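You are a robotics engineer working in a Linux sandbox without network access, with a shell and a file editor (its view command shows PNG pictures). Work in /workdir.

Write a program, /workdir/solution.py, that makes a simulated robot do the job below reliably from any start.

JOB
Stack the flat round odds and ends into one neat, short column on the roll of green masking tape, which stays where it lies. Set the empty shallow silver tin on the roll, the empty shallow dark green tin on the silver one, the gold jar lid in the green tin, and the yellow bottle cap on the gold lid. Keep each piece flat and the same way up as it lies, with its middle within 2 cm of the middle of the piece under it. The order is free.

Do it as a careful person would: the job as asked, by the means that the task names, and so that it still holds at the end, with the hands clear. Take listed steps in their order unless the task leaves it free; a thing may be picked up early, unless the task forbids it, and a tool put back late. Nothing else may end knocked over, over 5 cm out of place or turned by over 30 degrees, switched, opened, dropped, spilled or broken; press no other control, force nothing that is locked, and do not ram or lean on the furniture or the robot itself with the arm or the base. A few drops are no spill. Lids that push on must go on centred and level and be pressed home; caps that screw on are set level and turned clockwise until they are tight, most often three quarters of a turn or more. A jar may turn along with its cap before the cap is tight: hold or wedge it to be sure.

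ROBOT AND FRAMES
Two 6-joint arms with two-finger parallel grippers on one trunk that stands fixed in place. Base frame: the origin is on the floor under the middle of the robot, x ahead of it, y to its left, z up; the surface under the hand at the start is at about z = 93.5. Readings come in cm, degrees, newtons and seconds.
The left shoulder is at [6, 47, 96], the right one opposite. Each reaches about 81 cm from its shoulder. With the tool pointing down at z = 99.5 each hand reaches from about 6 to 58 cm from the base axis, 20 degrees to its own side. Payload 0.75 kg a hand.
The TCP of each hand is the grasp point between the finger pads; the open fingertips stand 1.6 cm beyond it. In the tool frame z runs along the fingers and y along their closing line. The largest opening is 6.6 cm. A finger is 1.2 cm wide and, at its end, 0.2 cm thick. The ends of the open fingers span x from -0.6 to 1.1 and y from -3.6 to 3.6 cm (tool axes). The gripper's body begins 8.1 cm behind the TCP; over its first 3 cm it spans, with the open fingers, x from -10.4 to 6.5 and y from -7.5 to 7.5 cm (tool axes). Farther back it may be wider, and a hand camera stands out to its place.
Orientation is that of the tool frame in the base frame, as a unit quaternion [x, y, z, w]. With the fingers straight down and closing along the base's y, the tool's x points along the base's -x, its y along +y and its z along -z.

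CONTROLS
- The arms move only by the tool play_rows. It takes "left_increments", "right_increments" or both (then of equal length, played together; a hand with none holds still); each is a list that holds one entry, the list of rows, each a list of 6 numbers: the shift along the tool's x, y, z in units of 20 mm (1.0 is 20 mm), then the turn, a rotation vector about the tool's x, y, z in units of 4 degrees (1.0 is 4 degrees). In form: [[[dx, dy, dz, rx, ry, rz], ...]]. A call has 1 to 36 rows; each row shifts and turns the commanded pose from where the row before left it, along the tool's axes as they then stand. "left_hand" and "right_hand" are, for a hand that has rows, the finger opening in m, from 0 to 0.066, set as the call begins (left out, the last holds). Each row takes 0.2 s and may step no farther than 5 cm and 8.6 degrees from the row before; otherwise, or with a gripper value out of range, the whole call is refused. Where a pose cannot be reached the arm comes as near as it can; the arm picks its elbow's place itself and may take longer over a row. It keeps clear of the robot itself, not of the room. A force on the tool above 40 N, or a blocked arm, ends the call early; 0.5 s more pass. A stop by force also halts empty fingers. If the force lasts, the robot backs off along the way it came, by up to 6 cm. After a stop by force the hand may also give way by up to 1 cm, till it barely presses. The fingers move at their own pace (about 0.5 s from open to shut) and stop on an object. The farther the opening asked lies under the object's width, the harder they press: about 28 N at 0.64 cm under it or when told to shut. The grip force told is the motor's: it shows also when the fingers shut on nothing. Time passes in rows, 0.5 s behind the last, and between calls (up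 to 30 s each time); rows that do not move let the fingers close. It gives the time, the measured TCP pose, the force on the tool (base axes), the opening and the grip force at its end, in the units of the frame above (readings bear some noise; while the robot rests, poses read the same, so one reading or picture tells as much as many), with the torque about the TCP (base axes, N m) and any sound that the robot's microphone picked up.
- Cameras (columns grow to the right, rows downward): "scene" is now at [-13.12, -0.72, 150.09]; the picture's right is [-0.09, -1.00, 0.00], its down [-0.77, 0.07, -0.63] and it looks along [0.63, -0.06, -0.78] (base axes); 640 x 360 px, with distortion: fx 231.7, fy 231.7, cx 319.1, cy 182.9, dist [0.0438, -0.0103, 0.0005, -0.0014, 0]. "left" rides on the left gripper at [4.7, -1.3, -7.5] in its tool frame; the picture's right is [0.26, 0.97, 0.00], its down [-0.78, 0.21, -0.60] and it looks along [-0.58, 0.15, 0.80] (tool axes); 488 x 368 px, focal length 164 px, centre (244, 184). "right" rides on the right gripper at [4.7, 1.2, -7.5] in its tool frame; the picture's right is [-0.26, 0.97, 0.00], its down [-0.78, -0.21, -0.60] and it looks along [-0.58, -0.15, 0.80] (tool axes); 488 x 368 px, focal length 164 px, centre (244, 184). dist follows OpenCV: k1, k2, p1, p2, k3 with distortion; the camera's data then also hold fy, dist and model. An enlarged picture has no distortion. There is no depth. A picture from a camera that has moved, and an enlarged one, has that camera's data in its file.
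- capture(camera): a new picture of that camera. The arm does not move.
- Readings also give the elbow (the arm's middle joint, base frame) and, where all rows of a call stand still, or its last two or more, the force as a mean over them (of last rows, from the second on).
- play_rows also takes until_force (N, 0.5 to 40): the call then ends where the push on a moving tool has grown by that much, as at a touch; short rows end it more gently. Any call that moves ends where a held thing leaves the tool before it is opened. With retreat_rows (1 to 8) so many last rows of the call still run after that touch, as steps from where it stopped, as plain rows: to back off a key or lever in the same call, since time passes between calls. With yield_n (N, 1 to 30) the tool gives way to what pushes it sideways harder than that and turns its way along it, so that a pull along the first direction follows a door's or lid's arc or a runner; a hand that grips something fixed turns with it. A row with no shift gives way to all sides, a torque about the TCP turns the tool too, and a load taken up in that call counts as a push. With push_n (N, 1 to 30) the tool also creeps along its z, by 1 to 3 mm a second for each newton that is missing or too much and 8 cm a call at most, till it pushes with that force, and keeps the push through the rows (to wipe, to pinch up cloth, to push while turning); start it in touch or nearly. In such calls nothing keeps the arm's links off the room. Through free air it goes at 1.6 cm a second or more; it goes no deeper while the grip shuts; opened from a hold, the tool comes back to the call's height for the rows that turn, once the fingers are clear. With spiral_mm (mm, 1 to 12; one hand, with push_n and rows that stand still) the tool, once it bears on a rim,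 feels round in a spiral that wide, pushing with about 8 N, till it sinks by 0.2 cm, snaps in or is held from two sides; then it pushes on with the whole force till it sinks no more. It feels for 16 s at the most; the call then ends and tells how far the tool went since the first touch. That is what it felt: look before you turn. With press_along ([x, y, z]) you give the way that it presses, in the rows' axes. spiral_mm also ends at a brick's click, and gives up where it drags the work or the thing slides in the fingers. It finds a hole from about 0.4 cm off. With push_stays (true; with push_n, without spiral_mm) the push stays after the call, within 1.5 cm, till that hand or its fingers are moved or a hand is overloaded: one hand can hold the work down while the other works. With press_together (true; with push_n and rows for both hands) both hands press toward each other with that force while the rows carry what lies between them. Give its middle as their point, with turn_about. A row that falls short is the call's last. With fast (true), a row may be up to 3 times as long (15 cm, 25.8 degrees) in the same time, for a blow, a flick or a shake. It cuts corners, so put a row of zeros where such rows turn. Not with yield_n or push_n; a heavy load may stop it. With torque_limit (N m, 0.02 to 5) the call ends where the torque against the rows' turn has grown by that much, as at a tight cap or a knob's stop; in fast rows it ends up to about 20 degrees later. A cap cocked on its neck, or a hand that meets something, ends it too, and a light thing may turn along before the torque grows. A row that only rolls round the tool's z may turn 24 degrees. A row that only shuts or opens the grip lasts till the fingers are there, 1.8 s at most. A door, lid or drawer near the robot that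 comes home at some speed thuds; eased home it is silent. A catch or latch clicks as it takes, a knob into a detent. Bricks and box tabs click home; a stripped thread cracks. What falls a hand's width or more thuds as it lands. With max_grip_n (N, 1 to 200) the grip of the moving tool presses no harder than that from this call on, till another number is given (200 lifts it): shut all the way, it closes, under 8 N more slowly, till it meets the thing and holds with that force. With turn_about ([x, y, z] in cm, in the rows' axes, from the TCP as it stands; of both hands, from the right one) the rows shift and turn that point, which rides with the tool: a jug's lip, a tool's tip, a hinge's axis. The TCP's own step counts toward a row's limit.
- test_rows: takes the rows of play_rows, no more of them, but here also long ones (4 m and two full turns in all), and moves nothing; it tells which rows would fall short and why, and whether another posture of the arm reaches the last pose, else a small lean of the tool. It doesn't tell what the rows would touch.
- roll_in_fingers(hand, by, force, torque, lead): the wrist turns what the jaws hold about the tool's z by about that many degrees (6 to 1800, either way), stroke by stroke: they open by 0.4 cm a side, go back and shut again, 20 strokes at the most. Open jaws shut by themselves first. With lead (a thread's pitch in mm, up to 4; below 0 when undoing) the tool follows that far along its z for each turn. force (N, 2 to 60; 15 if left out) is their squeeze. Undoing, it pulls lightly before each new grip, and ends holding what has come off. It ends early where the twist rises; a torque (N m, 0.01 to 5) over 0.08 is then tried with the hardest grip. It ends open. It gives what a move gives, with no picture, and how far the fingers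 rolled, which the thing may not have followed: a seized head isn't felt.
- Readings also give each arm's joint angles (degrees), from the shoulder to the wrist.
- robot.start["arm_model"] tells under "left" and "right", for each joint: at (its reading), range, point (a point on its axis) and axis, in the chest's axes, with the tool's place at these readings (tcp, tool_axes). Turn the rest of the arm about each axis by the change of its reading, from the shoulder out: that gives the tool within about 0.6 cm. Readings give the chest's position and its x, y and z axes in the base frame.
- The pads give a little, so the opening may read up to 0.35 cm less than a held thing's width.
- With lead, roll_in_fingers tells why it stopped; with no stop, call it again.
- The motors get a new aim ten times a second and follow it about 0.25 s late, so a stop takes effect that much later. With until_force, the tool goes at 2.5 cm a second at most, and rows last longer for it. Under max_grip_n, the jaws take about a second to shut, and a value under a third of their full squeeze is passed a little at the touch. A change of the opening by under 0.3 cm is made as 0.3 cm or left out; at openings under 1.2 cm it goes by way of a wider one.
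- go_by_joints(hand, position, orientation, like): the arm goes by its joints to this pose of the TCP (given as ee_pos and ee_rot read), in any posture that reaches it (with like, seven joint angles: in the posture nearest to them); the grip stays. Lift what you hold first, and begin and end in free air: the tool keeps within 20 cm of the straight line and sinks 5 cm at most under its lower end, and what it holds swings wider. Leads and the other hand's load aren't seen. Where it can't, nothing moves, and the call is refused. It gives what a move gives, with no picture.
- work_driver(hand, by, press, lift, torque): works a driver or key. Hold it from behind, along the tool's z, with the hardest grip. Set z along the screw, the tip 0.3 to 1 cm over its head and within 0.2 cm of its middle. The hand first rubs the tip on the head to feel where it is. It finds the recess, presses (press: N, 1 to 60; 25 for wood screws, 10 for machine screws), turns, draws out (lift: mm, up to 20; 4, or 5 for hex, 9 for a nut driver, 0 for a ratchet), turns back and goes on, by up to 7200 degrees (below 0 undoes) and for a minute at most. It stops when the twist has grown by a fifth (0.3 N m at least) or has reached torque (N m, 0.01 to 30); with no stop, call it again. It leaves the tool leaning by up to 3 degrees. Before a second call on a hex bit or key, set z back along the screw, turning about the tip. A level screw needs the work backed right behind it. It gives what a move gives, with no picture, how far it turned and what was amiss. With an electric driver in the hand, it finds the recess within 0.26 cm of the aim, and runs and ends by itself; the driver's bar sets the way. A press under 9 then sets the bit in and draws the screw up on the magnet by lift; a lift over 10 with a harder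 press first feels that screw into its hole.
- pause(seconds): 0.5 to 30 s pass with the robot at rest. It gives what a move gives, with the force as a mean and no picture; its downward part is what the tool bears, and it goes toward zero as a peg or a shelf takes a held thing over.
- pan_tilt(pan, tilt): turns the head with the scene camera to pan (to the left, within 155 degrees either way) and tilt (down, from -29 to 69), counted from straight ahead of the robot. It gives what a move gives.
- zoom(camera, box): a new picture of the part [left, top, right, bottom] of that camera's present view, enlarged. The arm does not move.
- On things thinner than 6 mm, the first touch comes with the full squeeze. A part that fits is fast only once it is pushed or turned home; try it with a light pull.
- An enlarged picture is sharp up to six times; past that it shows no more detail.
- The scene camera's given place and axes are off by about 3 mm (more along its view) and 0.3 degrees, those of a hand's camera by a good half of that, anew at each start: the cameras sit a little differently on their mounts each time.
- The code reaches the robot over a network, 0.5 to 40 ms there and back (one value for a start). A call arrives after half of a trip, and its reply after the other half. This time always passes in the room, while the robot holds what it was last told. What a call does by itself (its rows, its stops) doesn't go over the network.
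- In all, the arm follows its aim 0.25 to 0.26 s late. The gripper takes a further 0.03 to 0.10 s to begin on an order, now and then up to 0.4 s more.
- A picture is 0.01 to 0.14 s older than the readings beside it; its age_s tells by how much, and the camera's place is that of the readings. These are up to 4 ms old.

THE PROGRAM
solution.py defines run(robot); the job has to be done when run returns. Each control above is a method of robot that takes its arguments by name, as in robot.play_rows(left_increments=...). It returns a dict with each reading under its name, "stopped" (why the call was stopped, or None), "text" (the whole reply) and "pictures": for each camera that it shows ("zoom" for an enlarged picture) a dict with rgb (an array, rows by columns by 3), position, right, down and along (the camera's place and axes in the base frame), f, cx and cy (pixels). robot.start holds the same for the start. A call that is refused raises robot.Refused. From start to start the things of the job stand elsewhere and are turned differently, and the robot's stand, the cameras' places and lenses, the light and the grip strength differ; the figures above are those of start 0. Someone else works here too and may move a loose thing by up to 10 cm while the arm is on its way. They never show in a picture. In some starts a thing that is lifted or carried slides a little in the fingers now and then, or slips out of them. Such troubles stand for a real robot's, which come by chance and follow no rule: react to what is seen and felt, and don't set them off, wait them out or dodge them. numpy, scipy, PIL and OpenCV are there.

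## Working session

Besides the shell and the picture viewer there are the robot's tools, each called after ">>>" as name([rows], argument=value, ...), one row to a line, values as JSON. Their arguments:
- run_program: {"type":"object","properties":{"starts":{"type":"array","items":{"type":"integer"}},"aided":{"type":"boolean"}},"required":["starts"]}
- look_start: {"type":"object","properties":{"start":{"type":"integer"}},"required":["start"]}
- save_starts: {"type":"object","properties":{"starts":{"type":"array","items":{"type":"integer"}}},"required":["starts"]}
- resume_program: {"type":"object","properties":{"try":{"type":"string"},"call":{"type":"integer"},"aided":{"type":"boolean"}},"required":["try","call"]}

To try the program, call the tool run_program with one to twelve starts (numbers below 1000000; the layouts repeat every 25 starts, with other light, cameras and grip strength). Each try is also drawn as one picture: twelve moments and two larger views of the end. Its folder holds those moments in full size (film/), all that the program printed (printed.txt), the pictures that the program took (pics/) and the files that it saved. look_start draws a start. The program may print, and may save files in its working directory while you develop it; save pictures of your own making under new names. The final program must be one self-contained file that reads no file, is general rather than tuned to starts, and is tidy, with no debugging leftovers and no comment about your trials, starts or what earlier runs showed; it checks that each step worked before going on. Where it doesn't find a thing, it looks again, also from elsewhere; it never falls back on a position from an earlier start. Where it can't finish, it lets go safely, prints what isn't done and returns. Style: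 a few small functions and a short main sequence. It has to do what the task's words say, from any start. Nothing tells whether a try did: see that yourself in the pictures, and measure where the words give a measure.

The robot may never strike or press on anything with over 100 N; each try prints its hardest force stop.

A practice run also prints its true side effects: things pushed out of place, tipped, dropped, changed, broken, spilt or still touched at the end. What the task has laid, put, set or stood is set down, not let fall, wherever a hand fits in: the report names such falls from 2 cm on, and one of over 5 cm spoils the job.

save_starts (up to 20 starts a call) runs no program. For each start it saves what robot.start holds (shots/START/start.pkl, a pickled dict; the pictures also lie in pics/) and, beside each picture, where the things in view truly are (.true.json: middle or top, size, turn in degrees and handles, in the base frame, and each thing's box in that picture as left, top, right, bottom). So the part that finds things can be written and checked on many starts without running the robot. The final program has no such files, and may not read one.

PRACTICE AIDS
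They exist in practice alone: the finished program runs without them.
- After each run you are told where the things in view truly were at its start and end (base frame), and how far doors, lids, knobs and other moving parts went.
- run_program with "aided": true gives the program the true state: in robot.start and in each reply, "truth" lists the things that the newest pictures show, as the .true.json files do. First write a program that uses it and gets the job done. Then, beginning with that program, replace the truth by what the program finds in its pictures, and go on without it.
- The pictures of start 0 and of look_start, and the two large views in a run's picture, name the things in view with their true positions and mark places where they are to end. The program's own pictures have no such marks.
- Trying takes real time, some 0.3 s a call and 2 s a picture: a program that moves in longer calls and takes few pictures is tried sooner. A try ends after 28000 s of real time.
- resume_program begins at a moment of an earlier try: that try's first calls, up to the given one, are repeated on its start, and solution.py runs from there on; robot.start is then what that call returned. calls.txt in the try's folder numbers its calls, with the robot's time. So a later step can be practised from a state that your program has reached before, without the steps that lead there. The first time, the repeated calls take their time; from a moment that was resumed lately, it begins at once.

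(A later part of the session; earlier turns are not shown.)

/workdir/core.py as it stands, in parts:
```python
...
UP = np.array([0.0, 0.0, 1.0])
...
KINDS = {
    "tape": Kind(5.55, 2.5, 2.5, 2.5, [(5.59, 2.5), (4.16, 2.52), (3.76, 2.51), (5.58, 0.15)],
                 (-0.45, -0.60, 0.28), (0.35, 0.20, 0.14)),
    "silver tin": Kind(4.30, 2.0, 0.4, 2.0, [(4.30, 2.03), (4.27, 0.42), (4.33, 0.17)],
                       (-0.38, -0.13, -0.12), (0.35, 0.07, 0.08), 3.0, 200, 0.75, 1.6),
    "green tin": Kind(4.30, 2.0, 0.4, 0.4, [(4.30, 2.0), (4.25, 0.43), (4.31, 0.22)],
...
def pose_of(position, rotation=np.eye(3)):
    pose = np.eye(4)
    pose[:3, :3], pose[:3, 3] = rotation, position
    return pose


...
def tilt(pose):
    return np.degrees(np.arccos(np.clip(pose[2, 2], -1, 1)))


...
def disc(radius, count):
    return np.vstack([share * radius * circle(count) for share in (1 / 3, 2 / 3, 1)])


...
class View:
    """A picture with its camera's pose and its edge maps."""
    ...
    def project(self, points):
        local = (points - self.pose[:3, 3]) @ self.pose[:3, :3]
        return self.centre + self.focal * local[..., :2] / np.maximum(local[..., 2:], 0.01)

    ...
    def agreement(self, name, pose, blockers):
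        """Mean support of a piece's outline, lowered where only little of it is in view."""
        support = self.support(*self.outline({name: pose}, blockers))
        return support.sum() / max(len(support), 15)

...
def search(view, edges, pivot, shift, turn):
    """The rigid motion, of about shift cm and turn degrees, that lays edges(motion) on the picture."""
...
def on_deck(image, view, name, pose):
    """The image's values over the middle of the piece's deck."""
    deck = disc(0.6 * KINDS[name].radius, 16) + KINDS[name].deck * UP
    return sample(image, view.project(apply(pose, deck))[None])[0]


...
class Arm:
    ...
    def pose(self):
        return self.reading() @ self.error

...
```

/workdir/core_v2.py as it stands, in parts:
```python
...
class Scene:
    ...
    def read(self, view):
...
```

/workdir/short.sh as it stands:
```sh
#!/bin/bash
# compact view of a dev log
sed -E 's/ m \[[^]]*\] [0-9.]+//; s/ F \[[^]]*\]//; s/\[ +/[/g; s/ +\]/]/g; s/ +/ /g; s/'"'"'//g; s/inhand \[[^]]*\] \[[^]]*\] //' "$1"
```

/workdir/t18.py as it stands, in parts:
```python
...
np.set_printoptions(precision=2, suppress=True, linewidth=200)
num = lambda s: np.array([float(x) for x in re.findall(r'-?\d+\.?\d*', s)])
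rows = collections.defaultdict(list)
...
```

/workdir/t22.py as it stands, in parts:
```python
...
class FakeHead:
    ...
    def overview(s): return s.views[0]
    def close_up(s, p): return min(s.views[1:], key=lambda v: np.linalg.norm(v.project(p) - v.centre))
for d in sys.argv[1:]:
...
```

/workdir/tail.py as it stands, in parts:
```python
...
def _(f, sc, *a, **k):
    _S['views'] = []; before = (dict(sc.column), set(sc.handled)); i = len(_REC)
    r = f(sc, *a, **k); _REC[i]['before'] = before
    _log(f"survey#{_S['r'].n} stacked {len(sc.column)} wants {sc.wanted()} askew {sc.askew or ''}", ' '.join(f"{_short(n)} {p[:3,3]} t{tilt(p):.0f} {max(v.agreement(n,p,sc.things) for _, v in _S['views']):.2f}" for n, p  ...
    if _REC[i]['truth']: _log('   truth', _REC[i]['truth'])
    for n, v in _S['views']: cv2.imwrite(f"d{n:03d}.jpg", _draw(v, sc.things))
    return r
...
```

```bash
cd /workdir && grep hollow runs/017_start5/dev.txt | tail -4; cat > t23.py <<'EOF'
import core, sys, numpy as np
from core import *
f0 = core.fit_fallen
def ff(view, close, name, spot, others):
    for p in f0(view, close, name, spot, others):
        print('       ', name, p[:3,3], round(tilt(p)), round(close.agreement(name,p,others),2), 'hollow', np.linalg.norm(on_deck(close.grain, close, name, p), axis=1).mean()); yield p
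core.fit_fallen = ff
exec(open('t22.py').read())
EOF
python3 t23.py runs/017_start5 | tail -9; python3 -c "
import cv2; im=cv2.imread('runs/017_start5/d237.jpg'); cv2.imwrite('m.png', im[200:520,480:800])"
```

```text
   hollow jar lid 0.04
   hollow bottle cap 0.582
   hollow jar lid 0.047
   hollow bottle cap 0.589
runs/017_start5
   36 silver tin askew None up None (array([34.79, 42.89, 94.5 ]), 0) truth [([34.7, 42.6, 94.5], 0)] changes []
        jar lid [33.06 23.17 93.57] 2 0.76 hollow 0.024946446
        jar lid [33.12 23.19 93.52] 2 0.76 hollow 0.025991157
        jar lid [33.11 23.19 93.52] 2 0.76 hollow 0.026083296
   171 jar lid askew None up None (array([33.05, 23.16, 94.25]), 0) truth [([33.0, 23.0, 94.2], 0)] changes []
   235 bottle cap askew None up None (array([29.87, 18.72, 94.13]), 0) truth [([30.0, 18.6, 94.1], 180)] changes [32.6  7.2 29.6 18.8 15.  39.4]
   241 bottle cap askew None up None (array([29.88, 18.72, 94.13]), 0) truth [([30.0, 18.6, 94.1], 180)] changes [32.6  7.2 29.6 18.8 15.2 38.2]
   247 bottle cap askew None up None (array([29.9 , 18.72, 94.13]), 0) truth [([30.0, 18.6, 94.1], 180)] changes [32.6  7.2 29.6 18.8 15.  39.2]
```

View /workdir/m.png

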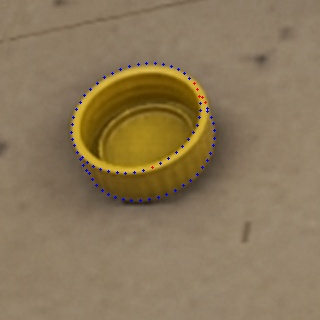

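```bash
cd /workdir && cat > t23.py <<'EOF'
import core, sys, numpy as np
from core import *
f0 = core.at_rest
def ff(name, pose, eye, others):
    p = f0(name, pose, eye, others); print('       ', name, pose[:3,3], round(tilt(p)), '->', p[:3,3]); return p
core.at_rest = ff
exec(open('t22.py').read())
EOF
python3 t23.py runs/017_start5 | head -32; grep -n "survey" runs/017_start5/dev.txt | cut -c1-80 | head -12; grep -n "zoom" runs/017_start5/calls.txt | sed -n 1,8p | cut -c1-150
```

```text
runs/017_start5
        silver tin [34.79 42.89 93.5 ] 1 -> [34.73 42.84 93.57]
        silver tin [34.73 42.84 93.57] 1 -> [34.73 42.84 93.57]
        silver tin [34.73 42.84 93.57] 1 -> [34.73 42.84 93.57]
        silver tin [32.27 40.35 96.5 ] 2 -> [34.64 42.48 93.63]
        silver tin [34.64 42.48 93.63] 2 -> [34.64 42.48 93.63]
        silver tin [34.64 42.48 93.63] 2 -> [34.64 42.48 93.63]
        silver tin [29.36 38.39 99.51] 8 -> [33.86 42.5  94.02]
        silver tin [33.86 42.5  94.02] 8 -> [33.86 42.5  94.02]
        silver tin [33.86 42.5  94.02] 8 -> [33.86 42.5  94.02]
   36 silver tin askew None up None (array([34.79, 42.89, 94.5 ]), 0) truth [([34.7, 42.6, 94.5], 0)] changes []
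        jar lid [33.08 23.18 93.5 ] 2 -> [33.02 23.15 93.57]
        jar lid [33.06 23.18 93.57] 2 -> [33.06 23.18 93.57]
        jar lid [33.06 23.17 93.57] 2 -> [33.06 23.17 93.57]
        jar lid [30.54 21.89 96.5 ] 3 -> [32.85 23.07 93.59]
        jar lid [33.05 23.17 93.59] 2 -> [33.11 23.2  93.52]
        jar lid [33.12 23.19 93.52] 2 -> [33.12 23.19 93.52]
        jar lid [28.18 20.36 99.5 ] 5 -> [32.82 22.67 93.68]
        jar lid [32.98 23.13 93.67] 2 -> [33.1  23.19 93.52]
        jar lid [33.11 23.19 93.52] 2 -> [33.11 23.19 93.52]
   171 jar lid askew None up None (array([33.05, 23.16, 94.25]), 0) truth [([33.0, 23.0, 94.2], 0)] changes []
        bottle cap [29.85 18.7  93.51] 11 -> [29.68 18.62 93.75]
        bottle cap [29.68 18.62 93.75] 11 -> [29.68 18.62 93.75]
        bottle cap [29.68 18.62 93.75] 11 -> [29.68 18.62 93.75]
        bottle cap [27.48 17.73 96.5 ] 6 -> [29.61 18.67 93.63]
        bottle cap [29.61 18.67 93.63] 6 -> [29.61 18.67 93.63]
        bottle cap [29.61 18.67 93.63] 6 -> [29.61 18.67 93.63]
        bottle cap [25.13 16.86 99.51] 11 -> [29.37 18.76 93.75]
        bottle cap [29.37 18.76 93.75] 11 -> [29.37 18.76 93.75]
        bottle cap [29.37 18.76 93.75] 11 -> [29.37 18.76 93.75]
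   235 bottle cap askew None up None (array([29.87, 18.72, 94.13]), 0) truth [([30.0, 18.6, 94.1], 180)] changes [32.6  7.2 29.6 18.8 15.  39.4]
        bottle cap [29.84 18.72 93.51] 11 -> [29.66 18.64 93.74]
1:survey#7 stacked 1 wants silver tin askew  tape [42.16 15.17 93.5 ] t0 0.78 si
31:survey#38 stacked 1 wants silver tin askew  tape [42.16 15.18 93.5 ] t0 0.77 
60:survey#70 stacked 2 wants green tin askew  tape [42.15 15.17 93.5 ] t0 0.79 s
93:survey#106 stacked 3 wants green tin askew  tape [42.14 15.16 93.5 ] t0 0.72 
127:survey#142 stacked 3 wants jar lid askew  tape [42.16 15.17 93.5 ] t0 0.79 s
158:survey#173 stacked 3 wants jar lid askew  tape [42.16 15.17 93.5 ] t0 0.80 s
193:survey#208 stacked 4 wants bottle cap askew  tape [42.16 15.16 93.5 ] t0 0.8
223:survey#237 stacked 4 wants bottle cap askew bottle cap tape [42.16 15.16 93.
230:survey#243 stacked 4 wants bottle cap askew bottle cap tape [42.16 15.16 93.
237:survey#249 stacked 4 wants bottle cap askew bottle cap tape [42.16 15.16 93.
244:survey#255 stacked 4 wants bottle cap askew bottle cap tape [42.16 15.17 93.
251:survey#261 stacked 4 wants bottle cap askew bottle cap tape [42.16 15.17 93.
6:6 4.5 s zoom
7:7 4.6 s zoom
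10:10 11.0 s zoom
36:36 52.1 s zoom
37:37 52.2 s zoom
38:38 53.1 s zoom
41:41 59.9 s zoom
69:69 95.7 s zoom
```

```bash
cd /workdir && sed -i 's/v.project(p) - v.centre/v.project(p) - np.array(v.mask.shape[::-1]) \/ 2/' t22.py && python3 t22.py runs/017_start5 runs/014_start5 runs/014_start0 runs/017_start9 runs/016_start503 runs/014_start4 | cut -c1-170
```

```text
runs/017_start5
   36 silver tin askew None up None (array([34.79, 42.89, 94.5 ]), 0) truth [([34.7, 42.6, 94.5], 0)] changes []
   171 jar lid askew None up None (array([33.05, 23.16, 94.25]), 0) truth [([33.0, 23.0, 94.2], 0)] changes []
   235 bottle cap askew bottle cap up bottle cap (array([30.09, 18.86, 94.25]), 6) truth [([30.0, 18.6, 94.1], 180)] changes [32.6  7.2 29.6 18.8 15.  39.4]
   241 bottle cap askew bottle cap up bottle cap (array([30.13, 18.88, 94.19]), 5) truth [([30.0, 18.6, 94.1], 180)] changes [32.6  7.2 29.6 18.8 15.2 38.2]
   247 bottle cap askew bottle cap up bottle cap (array([30.12, 18.87, 94.2 ]), 5) truth [([30.0, 18.6, 94.1], 180)] changes [32.6  7.2 29.6 18.8 15.  39.2]
runs/014_start5
   40 silver tin askew None up None (array([34.39, 42.87, 94.5 ]), 0) truth [([34.3, 42.6, 94.5], 0)] changes []
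   177 jar lid askew None up None (array([33.05, 23.18, 94.25]), 0) truth [([33.0, 23.0, 94.2], 0)] changes []
   245 bottle cap askew bottle cap up bottle cap (array([33.19, 17.76, 94.24]), 6) truth [([33.0, 17.5, 94.1], 180)] changes [32.6  7.  32.6 17.6]
runs/014_start0
   33 silver tin askew silver tin up None (array([44.83, 11.59, 96.33]), 27) truth [([44.2, 11.4, 96.3], 27)] changes [39.2 30.4 47.  12.  32.8 13.2]
   133 jar lid askew jar lid up None (array([ 49.14,   8.08, 100.57]), 2) truth [([48.2, 7.9, 100.7], 0)] changes [36.8 13.2 57.2  9.  53.   7.8]
runs/017_start9
   69 green tin askew green tin up None (array([44.68, -6.12, 96.12]), 10) truth [([44.9, -5.2, 96.5], 10)] changes [ 41.6 -27.8  47.   -5.8  42.4  -6.2  15.   42.8]
runs/016_start503
   85 green tin askew None up None (array([39.1 , -2.81, 94.5 ]), 0) truth [] changes [ 38.2  -2.8  42.4 -21. ]
runs/014_start4
   70 green tin askew green tin up None (array([35.25, -7.24, 95.6 ]), 15) truth [([35.1, -7.0, 95.6], 16)] changes [ 26.6 -18.4  34.8  -7.4]
```

```bash
cd /workdir && sed -i 's/before = (dict(sc.column), set(sc.handled))/before = (dict(sc.column), set(sc.handled))/' tail.py && python3 mkfault.py "{2: [('drop','silver','lid',(2.5,3,5)), ('drop','silver','tape',(-2,8,5)), ('drop','silver','tape',(-1,4,5.5))],
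 6: [('drop','silver','tape',(-3,6,6)), ('drop','silver','lid',(0.5,0.5,4.5)), ('drop','silver','tape',(-0.5,2.5,4.5))],
 7: [('drop','lid','tape',(-7,1,6.5)), ('drop','lid','green',(-2.2,2,4))],
 11: [('drop','green','silver',(-1,-3,4.5)), ('drop','green','silver',(-2,-6,4.5)), ('drop','green','cap',(2,-2,7))],
 13: [('drop','lid','green',(-1,0.6,4)), ('drop','lid','tape',(-4,4,8.5)), ('drop','cap','lid',(-1.5,-1.5,3.5))],
 21: [('drop','silver','tape',(-4,8.5,4.5)), ('drop','silver','lid',(4,1,6)), ('drop','cap','lid',(-3.2,-1,3.5))]}" && echo ok
```

```text
ok
```

>>> run_program(starts=[2,6,7,11,13,21], aided=true)

```text
start 2: the program ran to its end; ended at 328 s after 236 calls; force stops 0; side effects: none; picture: runs/018_start2/film.png
truly, at the start (base frame, cm): tin of key leads middle [42.4, 31.8, 94.5], turned -72.0 degrees; masking tape middle [47.0, 5.0, 94.7], turned -90.0 degrees; green tin middle [43.7, -17.5, 94.5], turned 6.0 degrees; lid middle [38.0, 13.0, 94.2], turned -90.0 degrees; lid middle [38.0, -3.0, 94.1], turned -90.0 degrees; loose bare key middle [55.5, -12.3, 97.3], turned -90.0 degrees; kitchen scale tare button middle [58.4, 27.5, 95.4], slid to -0.0 (shut 0.0, open 0.2); loose bare key middle [58.8, -12.3, 97.3], turned -90.0 degrees; mixing cup middle [62.0, 16.0, 97.8], turned -90.0 degrees; key cradle middle [58.8, -13.5, 95.1], turned -90.0 degrees; loose bare key middle [62.1, -12.3, 97.3], turned -90.0 degrees; glue pot switch middle [66.4, -1.7, 98.2], turned to -14.0 degrees (shut -14.0, open 14.0); kitchen scale middle [67.0, 33.0, 94.4], turned -90.0 degrees
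truly, at the end (base frame, cm): tin of key leads middle [47.3, 4.3, 97.0], turned -150.0 degrees; masking tape middle [47.0, 4.9, 94.7], turned -90.0 degrees; green tin middle [47.0, 4.0, 99.0], turned 28.0 degrees; lid middle [47.0, 3.7, 99.1], turned -90.0 degrees; lid middle [47.3, 3.7, 100.5], turned -90.0 degrees; polishing rag middle [41.2, 59.5, 93.8], its own corners [[30.1, 68.2, 93.8], [32.8, 48.5, 94.1], [52.3, 51.1, 93.9], [50.0, 70.4, 93.8]], 100% lying open; sanding block middle [60.0, 53.0, 95.0], turned -10.0 degrees; white keytop middle [65.0, -45.0, 95.6], turned -90.0 degrees; white keytop middle [65.0, -48.5, 95.6], turned -90.0 degrees; white keytop middle [65.0, -52.0, 95.6], turned -90.0 degrees; white keytop middle [65.0, -55.5, 95.6], turned -90.0 degrees; kitchen scale tare button middle [58.4, 27.5, 95.4], slid to -0.0 (shut 0.0, open 0.2); white keytop middle [65.0, -59.0, 95.6], turned -90.0 degrees; white keytop middle [65.0, -62.5, 95.6], turned -90.0 degrees; keytop rack middle [64.7, -59.0, 95.0], turned -90.0 degrees; white keytop middle [65.0, -66.0, 95.6], turned -90.0 degrees
truly, parts that move: kitchen scale tare button slides from 0 (shut) to 2 (open) mm: -0 at the start, -0 to -0 on the way, -0 at the end; glue pot switch turns from -14 (shut) to 14 (open) degrees: -14 at the start, -14 to -14 on the way, -14 at the end; jacket thermometer needle turns from 0 (shut) to 270 (open) degrees: 0 at the start, 0 to 0 on the way, 0 at the end
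Looking again: slipped
Looking again: slipped
Looking again: slipped
The column is complete.

start 6: the program ran to its end; ended at 293 s after 216 calls; force stops 0; side effects: none; picture: runs/018_start6/film.png
truly, at the start (base frame, cm): tin of key leads middle [47.8, 21.6, 94.5], turned -49.0 degrees; masking tape middle [52.0, 0.0, 94.7], turned -90.0 degrees; green tin middle [48.1, -26.5, 94.5], turned -47.0 degrees; lid middle [43.0, 8.0, 94.2], turned -90.0 degrees; lid middle [43.0, -8.0, 94.1], turned -90.0 degrees; polishing rag middle [46.2, 54.5, 93.8], its own corners [[35.1, 63.2, 93.8], [37.8, 43.5, 94.1], [57.3, 46.1, 93.9], [55.0, 65.4, 93.8]], 100% lying open; loose bare key middle [60.5, -17.3, 97.3], turned -90.0 degrees; loose bare key middle [63.8, -17.3, 97.3], turned -90.0 degrees; key cradle middle [63.8, -18.5, 95.1], turned -90.0 degrees; sanding block middle [65.0, 48.0, 95.0], turned -10.0 degrees; loose bare key middle [67.1, -17.3, 97.3], turned -90.0 degrees; safety goggles middle [75.6, 91.0, 99.7], turned -70.0 degrees
truly, at the end (base frame, cm): tin of key leads middle [44.6, 7.3, 96.0], turned -65.0 degrees; masking tape middle [52.0, 0.0, 94.7], turned -90.0 degrees; green tin middle [48.1, -26.5, 94.5], turned -47.0 degrees; lid middle [42.3, 7.9, 94.2], turned -89.0 degrees; lid middle [43.0, -8.0, 94.1], turned -90.0 degrees; polishing rag middle [46.2, 54.5, 93.8], its own corners [[35.1, 63.2, 93.8], [37.8, 43.5, 94.1], [57.3, 46.1, 93.9], [55.0, 65.4, 93.8]], 100% lying open; sanding block middle [65.0, 48.0, 95.0], turned -10.0 degrees; white keytop middle [70.0, -50.0, 95.6], turned -90.0 degrees; white keytop middle [70.0, -53.5, 95.6], turned -90.0 degrees; white keytop middle [70.0, -57.0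, 95.6], turned -90.0 degrees
truly, parts that move: glue pot switch turns from -14 (shut) to 14 (open) degrees: -14 at the start, -14 to -14 on the way, -14 at the end; kitchen scale tare button slides from 0 (shut) to 2 (open) mm: -0 at the start, -0 to -0 on the way, -0 at the end
Looking again: slipped
Looking again: slipped
Looking again: the silver tin is not where it was
Looking again: the silver tin is not where it was
Looking again: the silver tin is not where it was
Looking again: the silver tin is not where it was
Looking again: the silver tin is not where it was
Looking again: the silver tin is not where it was
Looking again: the silver tin is not where it was
Looking again: the silver tin is not where it was
Looking again: the silver tin is not where it was
Looking again: the silver tin is not where it was
Looking again: the silver tin is not where it was
Looking again: the silver tin is not where it was
Not done: the column is not right from the silver tin up.

start 7: the program ran to its end; ended at 601 s after 469 calls; force stops 0; side effects: none; picture: runs/018_start7/film.png
truly, at the start (base frame, cm): tin of key leads middle [43.9, 15.5, 94.5], turned 61.0 degrees; masking tape middle [47.0, -15.0, 94.7], turned -90.0 degrees; green tin middle [37.4, -33.2, 94.5], turned 26.0 degrees; lid middle [38.0, -7.0, 94.2], turned -90.0 degrees; lid middle [38.0, -23.0, 94.1], turned -90.0 degrees; loose bare key middle [55.5, -32.3, 97.3], turned -90.0 degrees; loose bare key middle [58.8, -32.3, 97.3], turned -90.0 degrees; key cradle middle [58.8, -33.5, 95.1], turned -90.0 degrees; loose bare key middle [62.1, -32.3, 97.3], turned -90.0 degrees; glue pot switch middle [66.4, -21.7, 98.2], turned to -14.0 degrees (shut -14.0, open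 14.0); kitchen scale tare button middle [58.4, 7.5, 95.4], slid to -0.0 (shut 0.0, open 0.2); mixing cup middle [62.0, -4.0, 97.8], turned -90.0 degrees; electric glue pot middle [75.7, -20.0, 99.7], turned -90.0 degrees; polishing rag middle [41.2, 39.5, 93.8], its own corners [[30.1, 48.2, 93.8], [32.8, 28.5, 94.1], [52.3, 31.1, 93.9], [49.9, 50.4, 93.8]], 100% lying open; white keytop middle [65.0, -65.0, 95.6], turned -90.0 degrees; glue pot liner middle [77.5, -20.0, 105.6], turned -90.0 degrees
truly, at the end (base frame, cm): tin of key leads middle [47.1, -14.9, 97.0], turned 24.0 degrees; masking tape middle [47.1, -15.0, 94.7], turned -90.0 degrees; green tin middle [47.5, -15.8, 99.0], turned 43.0 degrees; lid middle [47.7, -15.9, 99.1], turned 113.0 degrees; lid middle [47.4, -15.2, 99.3], turned -26.0 degrees; polishing rag middle [41.2, 39.5, 93.8], its own corners [[30.1, 48.2, 93.8], [32.8, 28.5, 94.1], [52.3, 31.1, 93.9], [49.9, 50.4, 93.8]], 100% lying open; loose bare key middle [55.5, -32.3, 97.3], turned -90.0 degrees; loose bare key middle [58.8, -32.3, 97.3], turned -90.0 degrees; key cradle middle [58.8, -33.5, 95.1], turned -90.0 degrees; sanding block middle [60.0, 33.0, 95.0], turned -10.0 degrees; loose bare key middle [62.1, -32.3, 97.3], turned -90.0 degrees; white keytop middle [65.0, -65.0, 95.6], turned -90.0 degrees; white keytop middle [65.0, -68.5, 95.6], turned -90.0 degrees
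truly, parts that move: glue pot switch turns from -14 (shut) to 14 (open) degrees: -14 at the start, -14 to -14 on the way, -14 at the end; kitchen scale tare button slides from 0 (shut) to 2 (open) mm: -0 at the start, -0 to -0 on the way, -0 at the end
Looking again: slipped
Looking again: slipped
Looking again: the jar lid is not to be seen
Looking again: the jar lid is not to be seen
Looking again: the jar lid is not where it was
Looking again: the jar lid is not where it was
Looking again: the jar lid is not to be seen
Looking again: the jar lid is not to be seen
Not done: the column is not right from the bottle cap up.

start 11: the program ran to its end; ended at 342 s after 250 calls; force stops 0; side effects: none; picture: runs/018_start11/film.png
truly, at the start (base frame, cm): tin of key leads middle [33.4, 19.1, 94.5], turned -1.0 degrees; masking tape middle [42.0, 0.0, 94.7], turned -90.0 degrees; green tin middle [39.1, -28.9, 94.5], turned 128.0 degrees; lid middle [33.0, 8.0, 94.2], turned -90.0 degrees; lid middle [33.0, -8.0, 94.1], turned -90.0 degrees; loose bare key middle [50.5, -17.3, 97.3], turned -90.0 degrees; loose bare key middle [53.8, -17.3, 97.3], turned -90.0 degrees; key cradle middle [53.8, -18.5, 95.1], turned -90.0 degrees; loose bare key middle [57.1, -17.3, 97.3], turned -90.0 degrees; kitchen scale tare button middle [53.4, 22.5, 95.4], slid to -0.0 (shut 0.0, open 0.2); mixing cup middle [57.0, 11.0, 97.8], turned -90.0 degrees; glue pot switch middle [61.4, -6.7, 98.2], turned to -14.0 degrees (shut -14.0, open 14.0); kitchen scale middle [62.0, 28.0, 94.4], turned -90.0 degrees; jar of glue pearls middle [68.4, 11.3, 98.9], turned -121.0 degrees; electric glue pot middle [70.7, -5.0, 99.7], turned -90.0 degrees; white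 keytop middle [60.0, -50.0, 95.6], turned -90.0 degrees
truly, at the end (base frame, cm): tin of key leads middle [42.1, 0.0, 97.0], turned -11.0 degrees; masking tape middle [42.0, 0.0, 94.7], turned -90.0 degrees; green tin middle [41.9, 0.0, 99.0], turned 155.0 degrees; lid middle [41.7, -0.1, 99.1], turned -88.0 degrees; lid middle [41.8, 0.0, 100.5], turned -91.0 degrees; polishing rag middle [36.2, 54.5, 93.8], its own corners [[25.1, 63.2, 93.8], [27.8, 43.5, 94.1], [47.3, 46.1, 93.9], [44.9, 65.5, 93.8]], 100% lying open; sanding block middle [55.0, 48.0, 95.0], turned -10.0 degrees; white keytop middle [60.0, -50.0, 95.6], turned -90.0 degrees; white keytop middle [60.0, -53.5, 95.6], turned -90.0 degrees; white keytop middle [60.0, -57.0, 95.6], turned -90.0 degrees; white keytop middle [60.0, -60.5, 95.6], turned -90.0 degrees; white keytop middle [60.0, -64.0, 95.6], turned -90.0 degrees; loose bare key middle [50.5, -17.3, 97.3], turned -90.0 degrees; white keytop middle [60.0, -67.5, 95.6], turned -90.0 degrees; keytop rack middle [59.7, -64.0, 95.0], turned -90.0 degrees; loose bare key middle [53.8, -17.3, 97.3], turned -90.0 degrees
truly, parts that move: kitchen scale tare button slides from 0 (shut) to 2 (open) mm: -0 at the start, -0 to -0 on the way, -0 at the end; glue pot switch turns from -14 (shut) to 14 (open) degrees: -14 at the start, -14 to -14 on the way, -14 at the end
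Looking again: the green tin is not where it was
Looking again: slipped
Looking again: slipped
Looking again: slipped
The column is complete.

start 13: the program ran to its end; ended at 237 s after 173 calls; force stops 0; side effects: none; picture: runs/018_start13/film.png
truly, at the start (base frame, cm): tin of key leads middle [38.9, 27.2, 94.5], turned 31.0 degrees; masking tape middle [42.0, 0.0, 94.7], turned -90.0 degrees; green tin middle [33.7, -21.6, 94.5], turned 69.0 degrees; lid middle [33.0, 8.0, 94.2], turned -90.0 degrees; lid middle [33.0, -8.0, 94.1], turned -90.0 degrees; kitchen scale tare button middle [53.4, 22.5, 95.4], slid to -0.0 (shut 0.0, open 0.2); loose bare key middle [50.5, -17.3, 97.3], turned -90.0 degrees; mixing cup middle [57.0, 11.0, 97.8], turned -90.0 degrees; loose bare key middle [53.8, -17.3, 97.3], turned -90.0 degrees; key cradle middle [53.8, -18.5, 95.1], turned -90.0 degrees; loose bare key middle [57.1, -17.3, 97.3], turned -90.0 degrees; kitchen scale middle [62.0, 28.0, 94.4], turned -90.0 degrees; glue pot switch middle [61.4, -6.7, 98.2], turned to -14.0 degrees (shut -14.0, open 14.0); jar of glue pearls middle [68.4, 12.5, 98.9], turned 18.0 degrees; polishing rag middle [36.2, 54.5, 93.8], its own corners [[25.1, 63.2, 93.8], [27.8, 43.5, 94.1], [47.3, 46.1, 93.9], [44.9, 65.5, 93.8]], 100% lying open; sanding block middle [55.0, 48.0, 95.0], turned -10.0 degrees
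truly, at the end (base frame, cm): tin of key leads middle [41.9, 0.0, 97.0], turned -11.0 degrees; masking tape middle [42.0, 0.0, 94.7], turned -90.0 degrees; green tin middle [42.0, -0.1, 99.0], turned 79.0 degrees; lid middle [41.2, 0.4, 99.1], turned -86.0 degrees; lid middle [41.5, 0.4, 100.5], turned -90.0 degrees; polishing rag middle [36.2, 54.5, 93.8], its own corners [[25.1, 63.2, 93.8], [27.8, 43.5, 94.1], [47.3, 46.1, 93.9], [44.9, 65.5, 93.8]], 100% lying open; sanding block middle [55.0, 48.0, 95.0], turned -10.0 degrees; white keytop middle [60.0, -50.0, 95.6], turned -90.0 degrees; white keytop middle [60.0, -53.5, 95.6], turned -90.0 degrees; white keytop middle [60.0, -57.0, 95.6], turned -90.0 degrees; white keytop middle [60.0, -60.5, 95.6], turned -90.0 degrees; white keytop middle [60.0, -64.0, 95.6], turned -90.0 degrees; white keytop middle [60.0, -67.5, 95.6], turned -90.0 degrees; loose bare key middle [50.5, -17.3, 97.3], turned -90.0 degrees; keytop rack middle [59.7, -64.0, 95.0], turned -90.0 degrees; white keytop middle [60.0, -71.0, 95.6], turned -90.0 degrees
truly, parts that move: kitchen scale tare button slides from 0 (shut) to 2 (open) mm: -0 at the start, -0 to -0 on the way, -0 at the end; glue pot switch turns from -14 (shut) to 14 (open) degrees: -14 at the start, -14 to -14 on the way, -14 at the end
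Looking again: the silver tin is not where it was
Looking again: slipped
Looking again: slipped
The column is complete.

start 21: the program ran to its end; ended at 337 s after 240 calls; force stops 0; side effects: none; picture: runs/018_start21/film.png
truly, at the start (base frame, cm): tin of key leads middle [44.7, 28.7, 94.5], turned 127.0 degrees; masking tape middle [47.0, 5.0, 94.7], turned -90.0 degrees; green tin middle [44.3, -13.6, 94.5], turned 81.0 degrees; lid middle [38.0, 13.0, 94.2], turned -90.0 degrees; lid middle [38.0, -3.0, 94.1], turned -90.0 degrees; loose bare key middle [55.5, -12.3, 97.3], turned -90.0 degrees; kitchen scale tare button middle [58.4, 27.5, 95.4], slid to -0.0 (shut 0.0, open 0.2); loose bare key middle [58.8, -12.3, 97.3], turned -90.0 degrees; mixing cup middle [62.0, 16.0, 97.8], turned -90.0 degrees; key cradle middle [58.8, -13.5, 95.1], turned -90.0 degrees; loose bare key middle [62.1, -12.3, 97.3], turned -90.0 degrees; glue pot switch middle [66.4, -1.7, 98.2], turned to -14.0 degrees (shut -14.0, open 14.0); kitchen scale middle [67.0, 33.0, 94.4], turned -90.0 degrees; jar of glue pearls middle [72.0, 17.8, 98.9], turned -103.0 degrees
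truly, at the end (base frame, cm): tin of key leads middle [46.7, 4.4, 97.0], turned 106.0 degrees; masking tape middle [47.0, 5.0, 94.7], turned -90.0 degrees; green tin middle [47.0, 4.6, 99.0], turned 89.0 degrees; lid middle [46.9, 4.4, 99.1], turned -90.0 degrees; lid middle [47.0, 4.2, 100.5], turned -90.0 degrees; polishing rag middle [41.2, 59.5, 93.8], its own corners [[30.1, 68.2, 93.8], [32.8, 48.5, 94.1], [52.3, 51.1, 93.9], [49.9, 70.5, 93.8]], 100% lying open; sanding block middle [60.0, 53.0, 95.0], turned -10.0 degrees; white keytop middle [65.0, -48.5, 95.6], turned -90.0 degrees; white keytop middle [65.0, -45.0, 95.6], turned -90.0 degrees; white keytop middle [65.0, -52.0, 95.6], turned -90.0 degrees; white keytop middle [65.0, -55.5, 95.6], turned -90.0 degrees; white keytop middle [65.0, -59.0, 95.6], turned -90.0 degrees; white keytop middle [65.0, -62.5, 95.6], turned -90.0 degrees; keytop rack middle [64.7, -59.0, 95.0], turned -90.0 degrees; white keytop middle [65.0, -66.0, 95.6], turned -90.0 degrees
truly, parts that move: kitchen scale tare button slides from 0 (shut) to 2 (open) mm: -0 at the start, -0 to -0 on the way, -0 at the end; glue pot switch turns from -14 (shut) to 14 (open) degrees: -14 at the start, -14 to -14 on the way, -14 at the end
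Looking again: slipped
Looking again: slipped
Looking again: slipped
The column is complete.
```

```bash
cd /workdir && cat > fb.sh <<'EOF'
#!/bin/bash
# after each fault: surveys, truth, looks
./short.sh $1/dev.txt | awk "/$2/,0" | grep -vE "colour|travel|fingers|nudge|ease|from above" | sed -E 's/tape \[[^]]*\] t0 //; s/tape: \([^)]*\),? ?//; s/[a-z]+: \(\[[^]]* 94\.[125]\], 0\),? ?//g; s/ put .*//' | cut -c1-200 | head -${3:-20}
EOF
chmod +x fb.sh; ./fb.sh runs/018_start6 "FAULT .drop, silver, lid" 16; echo; ./fb.sh runs/018_start7 "FAULT .drop, lid, green" 400 | grep -E "^(survey|RETRY| truth| hollow|PLAN)" | sed -E 's/silver \[[^]]*\] t. //; s/silver: \([^)]*\),? ?//' | uniq | awk 'NR<5 || NR>38' | head -40
```

```text
FAULT (drop, silver, lid, (0.5, 0.5, 4.5))
RETRY slipped
survey#72 stacked 1 wants silver tin askew 0.73 silver [46.07 8.28 93.5] t0 0.51 green [47.76 -25.79 93.5] t0 0.70 cap [42.9 -7.42 93.5] t0 0.76
 truth {silver: ([44.6, 7.3, 96.0], 0), }
PLAN silver tin left cost 19 take [48.69 11.68 96.02] [-44.04 35.]
 has_moved False 0.27
 look#76 E [0.37 0.26 -0.14] [-1.27 0.36 4.06] {tape: 0.61, silver: 0.15, green: 0.62, cap: 0.63} 
RETRY the silver tin is not where it was
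survey#84 stacked 1 wants silver tin askew 0.73 silver [46.06 8.27 93.5] t0 0.52 green [47.76 -25.81 93.5] t0 0.71 cap [42.88 -7.41 93.5] t0 0.75
 truth {silver: ([44.6, 7.3, 96.0], 0), }
PLAN silver tin left cost 19 take [48.69 11.67 96.02] [-44.04 35.]
 has_moved False 0.28
 look#88 E [0.4 0.26 -0.14] [-1.26 0.69 3.98] {tape: 0.59, silver: 0.13, green: 0.62, cap: 0.66} 
RETRY the silver tin is not where it was
survey#96 stacked 1 wants silver tin askew 0.73 silver [46.07 8.27 93.5] t0 0.52 green [47.76 -25.8 93.5] t0 0.72 cap [42.87 -7.42 93.5] t0 0.75
 truth {silver: ([44.6, 7.3, 96.0], 0), }

RETRY slipped
 hollow jar lid 0.298
survey#175 stacked 3 wants jar lid askew 0.74 0.61 green [46.68 -15.04 98.] t0 0.68 lid [40.89 -6.1 93.5] t0 0.70 cap [37.53 -22.87 93.5] t0 0.75
 truth {green: ([47.3, -15.2, 99.0], 0), lid: ([41.4, -6.2, 94.2], 180), }
 truth {green: ([47.5, -15.7, 99.0], 0), lid: ([29.9, -46.7, 115.3], 173), cap: ([30.3, -47.0, 115.5], 7)}
RETRY the jar lid is not to be seen
survey#399 stacked 3 wants jar lid askew 0.74 0.63 green [46.89 -15.54 98.] t0 0.68
 truth {green: ([47.5, -15.7, 99.0], 0), lid: ([30.0, -46.7, 115.3], 175), cap: ([30.5, -47.0, 115.5], 5)}
survey#408 stacked 3 wants jar lid askew 0.72 0.60 green [46.77 -15.68 98.] t0 0.69
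 truth {green: ([47.5, -15.7, 99.0], 0), lid: ([29.9, -46.7, 115.3], 175), cap: ([30.4, -47.0, 115.4], 5)}
survey#417 stacked 3 wants jar lid askew 0.74 0.61 green [47.07 -15.44 98.] t0 0.67
 truth {green: ([47.5, -15.7, 99.0], 0), lid: ([29.8, -46.7, 115.3], 176), cap: ([30.3, -47.0, 115.4], 4)}
RETRY the jar lid is not to be seen
 hollow jar lid 0.376
survey#431 stacked 3 wants jar lid askew 0.73 0.60 green [46.9 -15.53 98.] t0 0.69 lid [36.12 -32.69 93.5] t0 0.66
 truth {green: ([47.5, -15.7, 99.0], 0), lid: ([36.7, -33.0, 94.2], 180), cap: ([36.5, -32.3, 94.4], 0)}
PLAN jar lid right cost 0 take [36.21 -32.65 96.11] [25.39 10.]
 hollow bottle cap 0.086
survey#469 stacked 5 wants bottle cap askew 0.75 0.62 green [46.94 -15.63 98.] t0 0.64 lid [47.23 -15.78 98.4] t0 0.65 cap [45.41 -14.68 99.9] t3 0.62
 truth {green: ([47.5, -15.8, 99.0], 0), lid: ([47.7, -15.9, 99.1], 180), cap: ([47.4, -15.2, 99.3], 0)}
```

```bash
cd /workdir && ./short.sh runs/018_start7/dev.txt | awk '/survey#175/,/survey#399/' | grep -E "^(survey|RETRY| truth| hollow|PLAN| fingers)" | sed -E 's/tape \[[^]]*\] t0 //; s/tape: \([^)]*\),? ?//; s/silver \[[^]]*\] t. //; s/silver: \([^)]*\),? ?//; s/green: \([^)]*\),? ?//; s/ put .*//; s/ moved.*//' | cut -c1-170 | head -44
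```

```text
survey#175 stacked 3 wants jar lid askew 0.74 0.61 green [46.68 -15.04 98.] t0 0.68 lid [40.89 -6.1 93.5] t0 0.70 cap [37.53 -22.87 93.5] t0 0.75
 truth {lid: ([41.4, -6.2, 94.2], 180), cap: ([38.0, -23.0, 94.1], 0)}
PLAN jar lid right cost 9 take [40.88 -6. 96.11] [99.52 10.]
 fingers#176 [6.6] -> 6.59 0.0
 fingers#192 [0 15] -> 5.7 16.4
 fingers#207 [6.2] -> 6.19 0.1
 hollow jar lid 0.387
survey#215 stacked 4 wants bottle cap askew 0.72 0.60 green [46.52 -14.9 98.] t0 0.63 lid [46.53 -14.77 98.4] t1 0.70 cap [37.52 -22.87 93.5] t0 0.75
 truth {lid: ([46.9, -14.9, 99.1], 180), cap: ([38.0, -23.0, 94.1], 0)}
PLAN bottle cap right cost 0 take [37.6 -22.81 95.81] [37.42 10.]
 fingers#216 [5.5] -> 5.49 0.0
 fingers#227 [0 12] -> 3.07 10.0
 fingers#246 [4.27] -> 4.06 0.1
survey#258 stacked 3 wants jar lid askew 0.72 0.60 green [46.51 -14.95 98.] t0 0.68
 truth {lid: ([30.0, -46.6, 115.9], 168), cap: ([30.3, -46.9, 116.0], 12)}
survey#267 stacked 3 wants jar lid askew 0.70 0.58 green [46.37 -15.09 98.] t0 0.69
 truth {lid: ([29.9, -46.6, 115.9], 168), cap: ([30.2, -46.9, 116.0], 12)}
survey#276 stacked 3 wants jar lid askew 0.74 0.60 green [46.7 -14.85 98.] t0 0.67
 truth {lid: ([29.9, -46.6, 115.9], 168), cap: ([30.1, -46.9, 116.0], 12)}
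 fingers#277 [6.6] -> 6.59 0.0
 fingers#281 [6.6] -> 4.26 0.1
RETRY the jar lid is not to be seen
survey#293 stacked 3 wants jar lid askew 0.74 0.58 green [46.51 -14.96 98.] t0 0.68
 truth {lid: ([30.0, -46.6, 115.8], 170), cap: ([30.3, -46.9, 115.9], 10)}
survey#302 stacked 3 wants jar lid askew 0.73 0.60 green [46.39 -15.1 98.] t0 0.68
 truth {lid: ([29.9, -46.6, 115.7], 170), cap: ([30.2, -46.9, 115.9], 10)}
survey#311 stacked 3 wants jar lid askew 0.74 0.58 green [46.68 -14.86 98.] t0 0.68
 truth {lid: ([29.8, -46.6, 115.7], 171), cap: ([30.1, -46.9, 115.9], 9)}
 fingers#312 [6.6] -> 6.59 0.2
 fingers#316 [6.6] -> 4.46 0.1
RETRY the jar lid is not to be seen
 hollow jar lid 0.322
survey#328 stacked 3 wants jar lid askew jar lid 0.74 0.57 green [46.51 -14.94 98.] t0 0.70 lid [40.15 -13.18 99.31] t28 0.42
 truth {lid: ([30.0, -46.6, 115.6], 171), cap: ([30.3, -46.9, 115.7], 9)}
PLAN jar lid right cost 18 take [41.15 -13.41 101.81] [-15.1 2.84]
 fingers#329 [6.6] -> 4.54 0.0
RETRY the jar lid is not where it was
 hollow jar lid 0.309
survey#346 stacked 3 wants jar lid askew jar lid 0.74 0.58 green [46.49 -14.95 98.] t0 0.69 lid [40.17 -13.08 99.32] t28 0.43
 truth {lid: ([30.0, -46.7, 115.5], 171), cap: ([30.4, -47.0, 115.6], 9)}
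PLAN jar lid right cost 17 take [41.25 -13.38 101.76] [-15.25 7.64]
 fingers#347 [6.6] -> 4.64 0.1
RETRY the jar lid is not where it was
survey#364 stacked 3 wants jar lid askew 0.73 0.63 green [46.89 -15.53 98.] t0 0.72
```

```bash
cd /workdir && python3 - <<'EOF'
import pickle, cv2, numpy as np
def pic(d, n):
    R = pickle.load(open(f'runs/{d}/rec.pkl', 'rb'))
    im = [r for r in R if r['n'] == n][0]['pic']['rgb'][..., ::-1]; h, w = im.shape[:2]
    return cv2.resize(im[h//2-100:h//2+100, w//2-120:w//2+120], None, fx=1.5, fy=1.5)
cv2.imwrite('m.png', np.hstack([pic('018_start7', 175), pic('018_start7', 215), pic('018_start7', 431), pic('016_start503', 157)]))
EOF
grep -h "hollow jar" runs/01[678]*/dev.txt | awk '{print $4}' | sort -n | tr '\n' ' '
```

```text
0.028 0.039 0.04 0.041 0.044 0.044 0.045 0.047 0.048 0.05 0.051 0.055 0.056 0.058 0.06 0.06 0.06 0.065 0.068 0.072 0.073 0.073 0.074 0.077 0.111 0.118 0.14 0.259 0.298 0.309 0.322 0.376 0.387 
```

View /workdir/m.png

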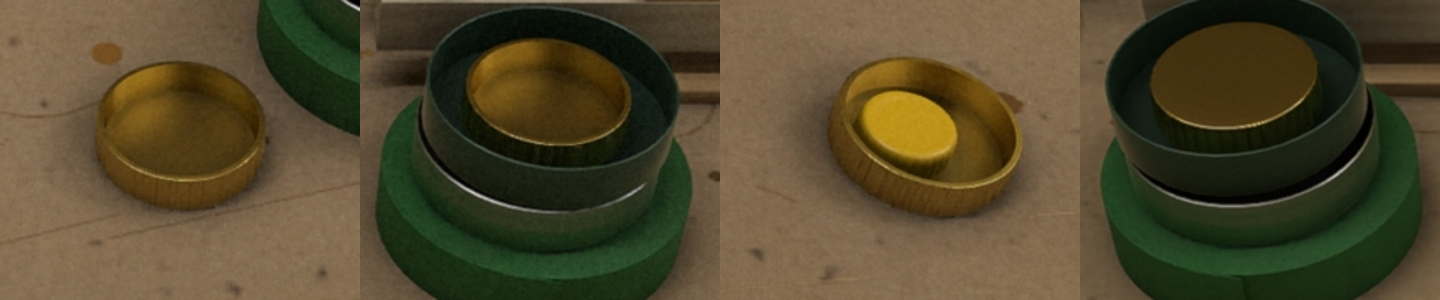

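```bash
cd /workdir && grep -B1 -A1 "hollow jar lid 0.259" runs/01[678]*/dev.txt | cut -c1-250; cat > t24.py <<'EOF'
"""features for upside-down lids and caps in the head's close-ups"""
import pickle, glob, re, numpy as np, cv2, collections
from core import *
np.set_printoptions(precision=2, suppress=True, linewidth=200)
num = lambda s: np.array([float(x) for x in re.findall(r'-?\d+\.?\d*', s)])
out = collections.defaultdict(list)
for f in sorted(glob.glob('runs/01[2-8]*/dev.txt')):
    R = pickle.load(open(f.replace('dev.txt', 'rec.pkl'), 'rb')); L = open(f).read().split('\n')
    for k, l in enumerate(L):
        if not l.startswith('survey'): continue
        n = int(num(l)[0]); st = int(l.split()[2]); zs = [r for r in R if r['kind'] == 'zoom' and n - 4 <= r['n'] <= n and 'before' not in r]
        for name, key, top in (('jar lid', 'lid', 4), ('bottle cap', 'cap', 5)):
            m = re.search(key + r' (\[.*?\]) t(\d+)', l)
            if not m or int(m[2]) > 7 or not zs: continue
            p = num(m[1]); pose = pose_of(p)
            if not (st == top or (st == top - 1 and len(zs) > 1 and f'wants {name}' in l)): continue
            v = min((View(r['pic']) for r in zs), key=lambda v: np.linalg.norm(v.project(p) - np.array(v.mask.shape[::-1]) / 2))
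            t = re.search(key + r': \((\[.*?\]), (\d+)\)', L[k + 1]); up = bool(t) and int(t[2]) > 150
            if t and np.linalg.norm(num(t[1])[:2] - p[:2]) > 1.2: continue
            deck = disc(0.6 * KINDS[name].radius, 16) + KINDS[name].deck * UP
            g = on_deck(v.grain, v, name, pose)
            sm = on_deck(cv2.GaussianBlur(v.grain, (0, 0), 3), v, name, pose)
            out[name, up].append((np.linalg.norm(g, axis=1).mean(), np.linalg.norm(g.mean(0)), np.linalg.norm(sm, axis=1).mean(), np.linalg.norm(sm, axis=1).max()))
for k, r in out.items():
    r = np.array(r); print(k, len(r), 'min', r.min(0), 'median', np.median(r, 0), 'max', r.max(0))
EOF
python3 t24.py
```

```text
runs/017_start9/dev.txt-   colour green tin False [-0.88  0.03  0.44] [7.47 4.64 1.45 3.04]
runs/017_start9/dev.txt:   hollow jar lid 0.259
runs/017_start9/dev.txt-survey#182 stacked 4 wants bottle cap askew  tape [51.37 -0.9  93.5 ] t0 0.77 silver [51.25 -0.89 96.  ] t0 0.62 green [51.56 -0.92 98.  ] t0 0.67 lid [51.67 -1.12 98.4 ] t1 0.74 cap [41.87 -9.16 93.5 ] t0 0.78
('jar lid', False) 61 min [0.03 0.   0.01 0.03] median [0.06 0.02 0.02 0.07] max [0.39 0.12 0.32 0.87]
('bottle cap', False) 58 min [0.01 0.   0.05 0.24] median [0.04 0.01 0.07 0.33] max [0.7  0.6  0.68 0.82]
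```

```bash
cd /workdir && sed -i "s/t = re.search(key + r': /t = re.search(key + r'.: /; s/np.linalg.norm(sm, axis=1).max()))/np.linalg.norm(sm, axis=1).max())); (up or out[name, up][-1][0] > 0.12) and print(f, n, name, up, np.array(out[name, up][-1]))/" t24.py && python3 t24.py && python3 - <<'EOF'
import pickle, cv2, numpy as np
def pic(d, n):
    R = pickle.load(open(f'/workdir/runs/{d}/rec.pkl', 'rb'))
    im = [r for r in R if r['n'] == n][0]['pic']['rgb'][..., ::-1]; h, w = im.shape[:2]
    return cv2.resize(im[h//2-100:h//2+100, w//2-120:w//2+120], None, fx=1.5, fy=1.5)
cv2.imwrite('/workdir/m.png', np.hstack([pic('017_start9', 182)]))
EOF
```

```text
runs/013_start1021/dev.txt 115 jar lid False [0.12 0.03 0.03 0.09]
runs/013_start55506/dev.txt 119 jar lid False [0.17 0.05 0.05 0.13]
runs/013_start77708/dev.txt 121 jar lid False [0.13 0.03 0.04 0.09]
runs/014_start1/dev.txt 241 jar lid False [0.13 0.02 0.04 0.08]
runs/014_start1/dev.txt 246 jar lid False [0.13 0.01 0.04 0.11]
runs/014_start5/dev.txt 247 bottle cap True [0.64 0.45 0.56 0.79]
runs/014_start5/dev.txt 283 bottle cap True [0.7  0.6  0.68 0.82]
runs/014_start5/dev.txt 320 bottle cap True [0.68 0.53 0.66 0.79]
runs/015_start131/dev.txt 116 jar lid False [0.13 0.01 0.04 0.07]
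runs/015_start224/dev.txt 113 jar lid False [0.16 0.05 0.04 0.09]
runs/015_start348/dev.txt 111 jar lid False [0.18 0.02 0.05 0.16]
runs/016_start516/dev.txt 113 jar lid False [0.14 0.01 0.04 0.12]
runs/017_start5/dev.txt 237 bottle cap True [0.63 0.42 0.57 0.82]
runs/017_start5/dev.txt 243 bottle cap True [0.62 0.42 0.57 0.82]
runs/017_start5/dev.txt 249 bottle cap True [0.61 0.4  0.56 0.8 ]
runs/017_start5/dev.txt 255 bottle cap True [0.62 0.39 0.56 0.82]
runs/017_start5/dev.txt 261 bottle cap True [0.62 0.41 0.56 0.82]
runs/017_start5/dev.txt 267 bottle cap True [0.62 0.4  0.57 0.82]
runs/017_start5/dev.txt 273 bottle cap True [0.62 0.41 0.56 0.82]
runs/017_start5/dev.txt 279 bottle cap True [0.63 0.41 0.57 0.82]
runs/017_start9/dev.txt 182 jar lid False [0.26 0.06 0.06 0.14]
runs/018_start7/dev.txt 175 jar lid True [0.3  0.07 0.19 0.49]
runs/018_start7/dev.txt 215 jar lid True [0.39 0.09 0.24 0.56]
runs/018_start7/dev.txt 431 jar lid True [0.38 0.12 0.32 0.87]
('jar lid', False) 56 min [0.03 0.   0.01 0.03] median [0.06 0.01 0.02 0.06] max [0.26 0.06 0.06 0.16]
('bottle cap', False) 45 min [0.01 0.   0.05 0.24] median [0.03 0.01 0.06 0.32] max [0.1  0.03 0.08 0.5 ]
('bottle cap', True) 11 min [0.61 0.39 0.56 0.79] median [0.62 0.41 0.57 0.82] max [0.7  0.6  0.68 0.82]
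('jar lid', True) 3 min [0.3  0.07 0.19 0.49] median [0.38 0.09 0.24 0.56] max [0.39 0.12 0.32 0.87]
```

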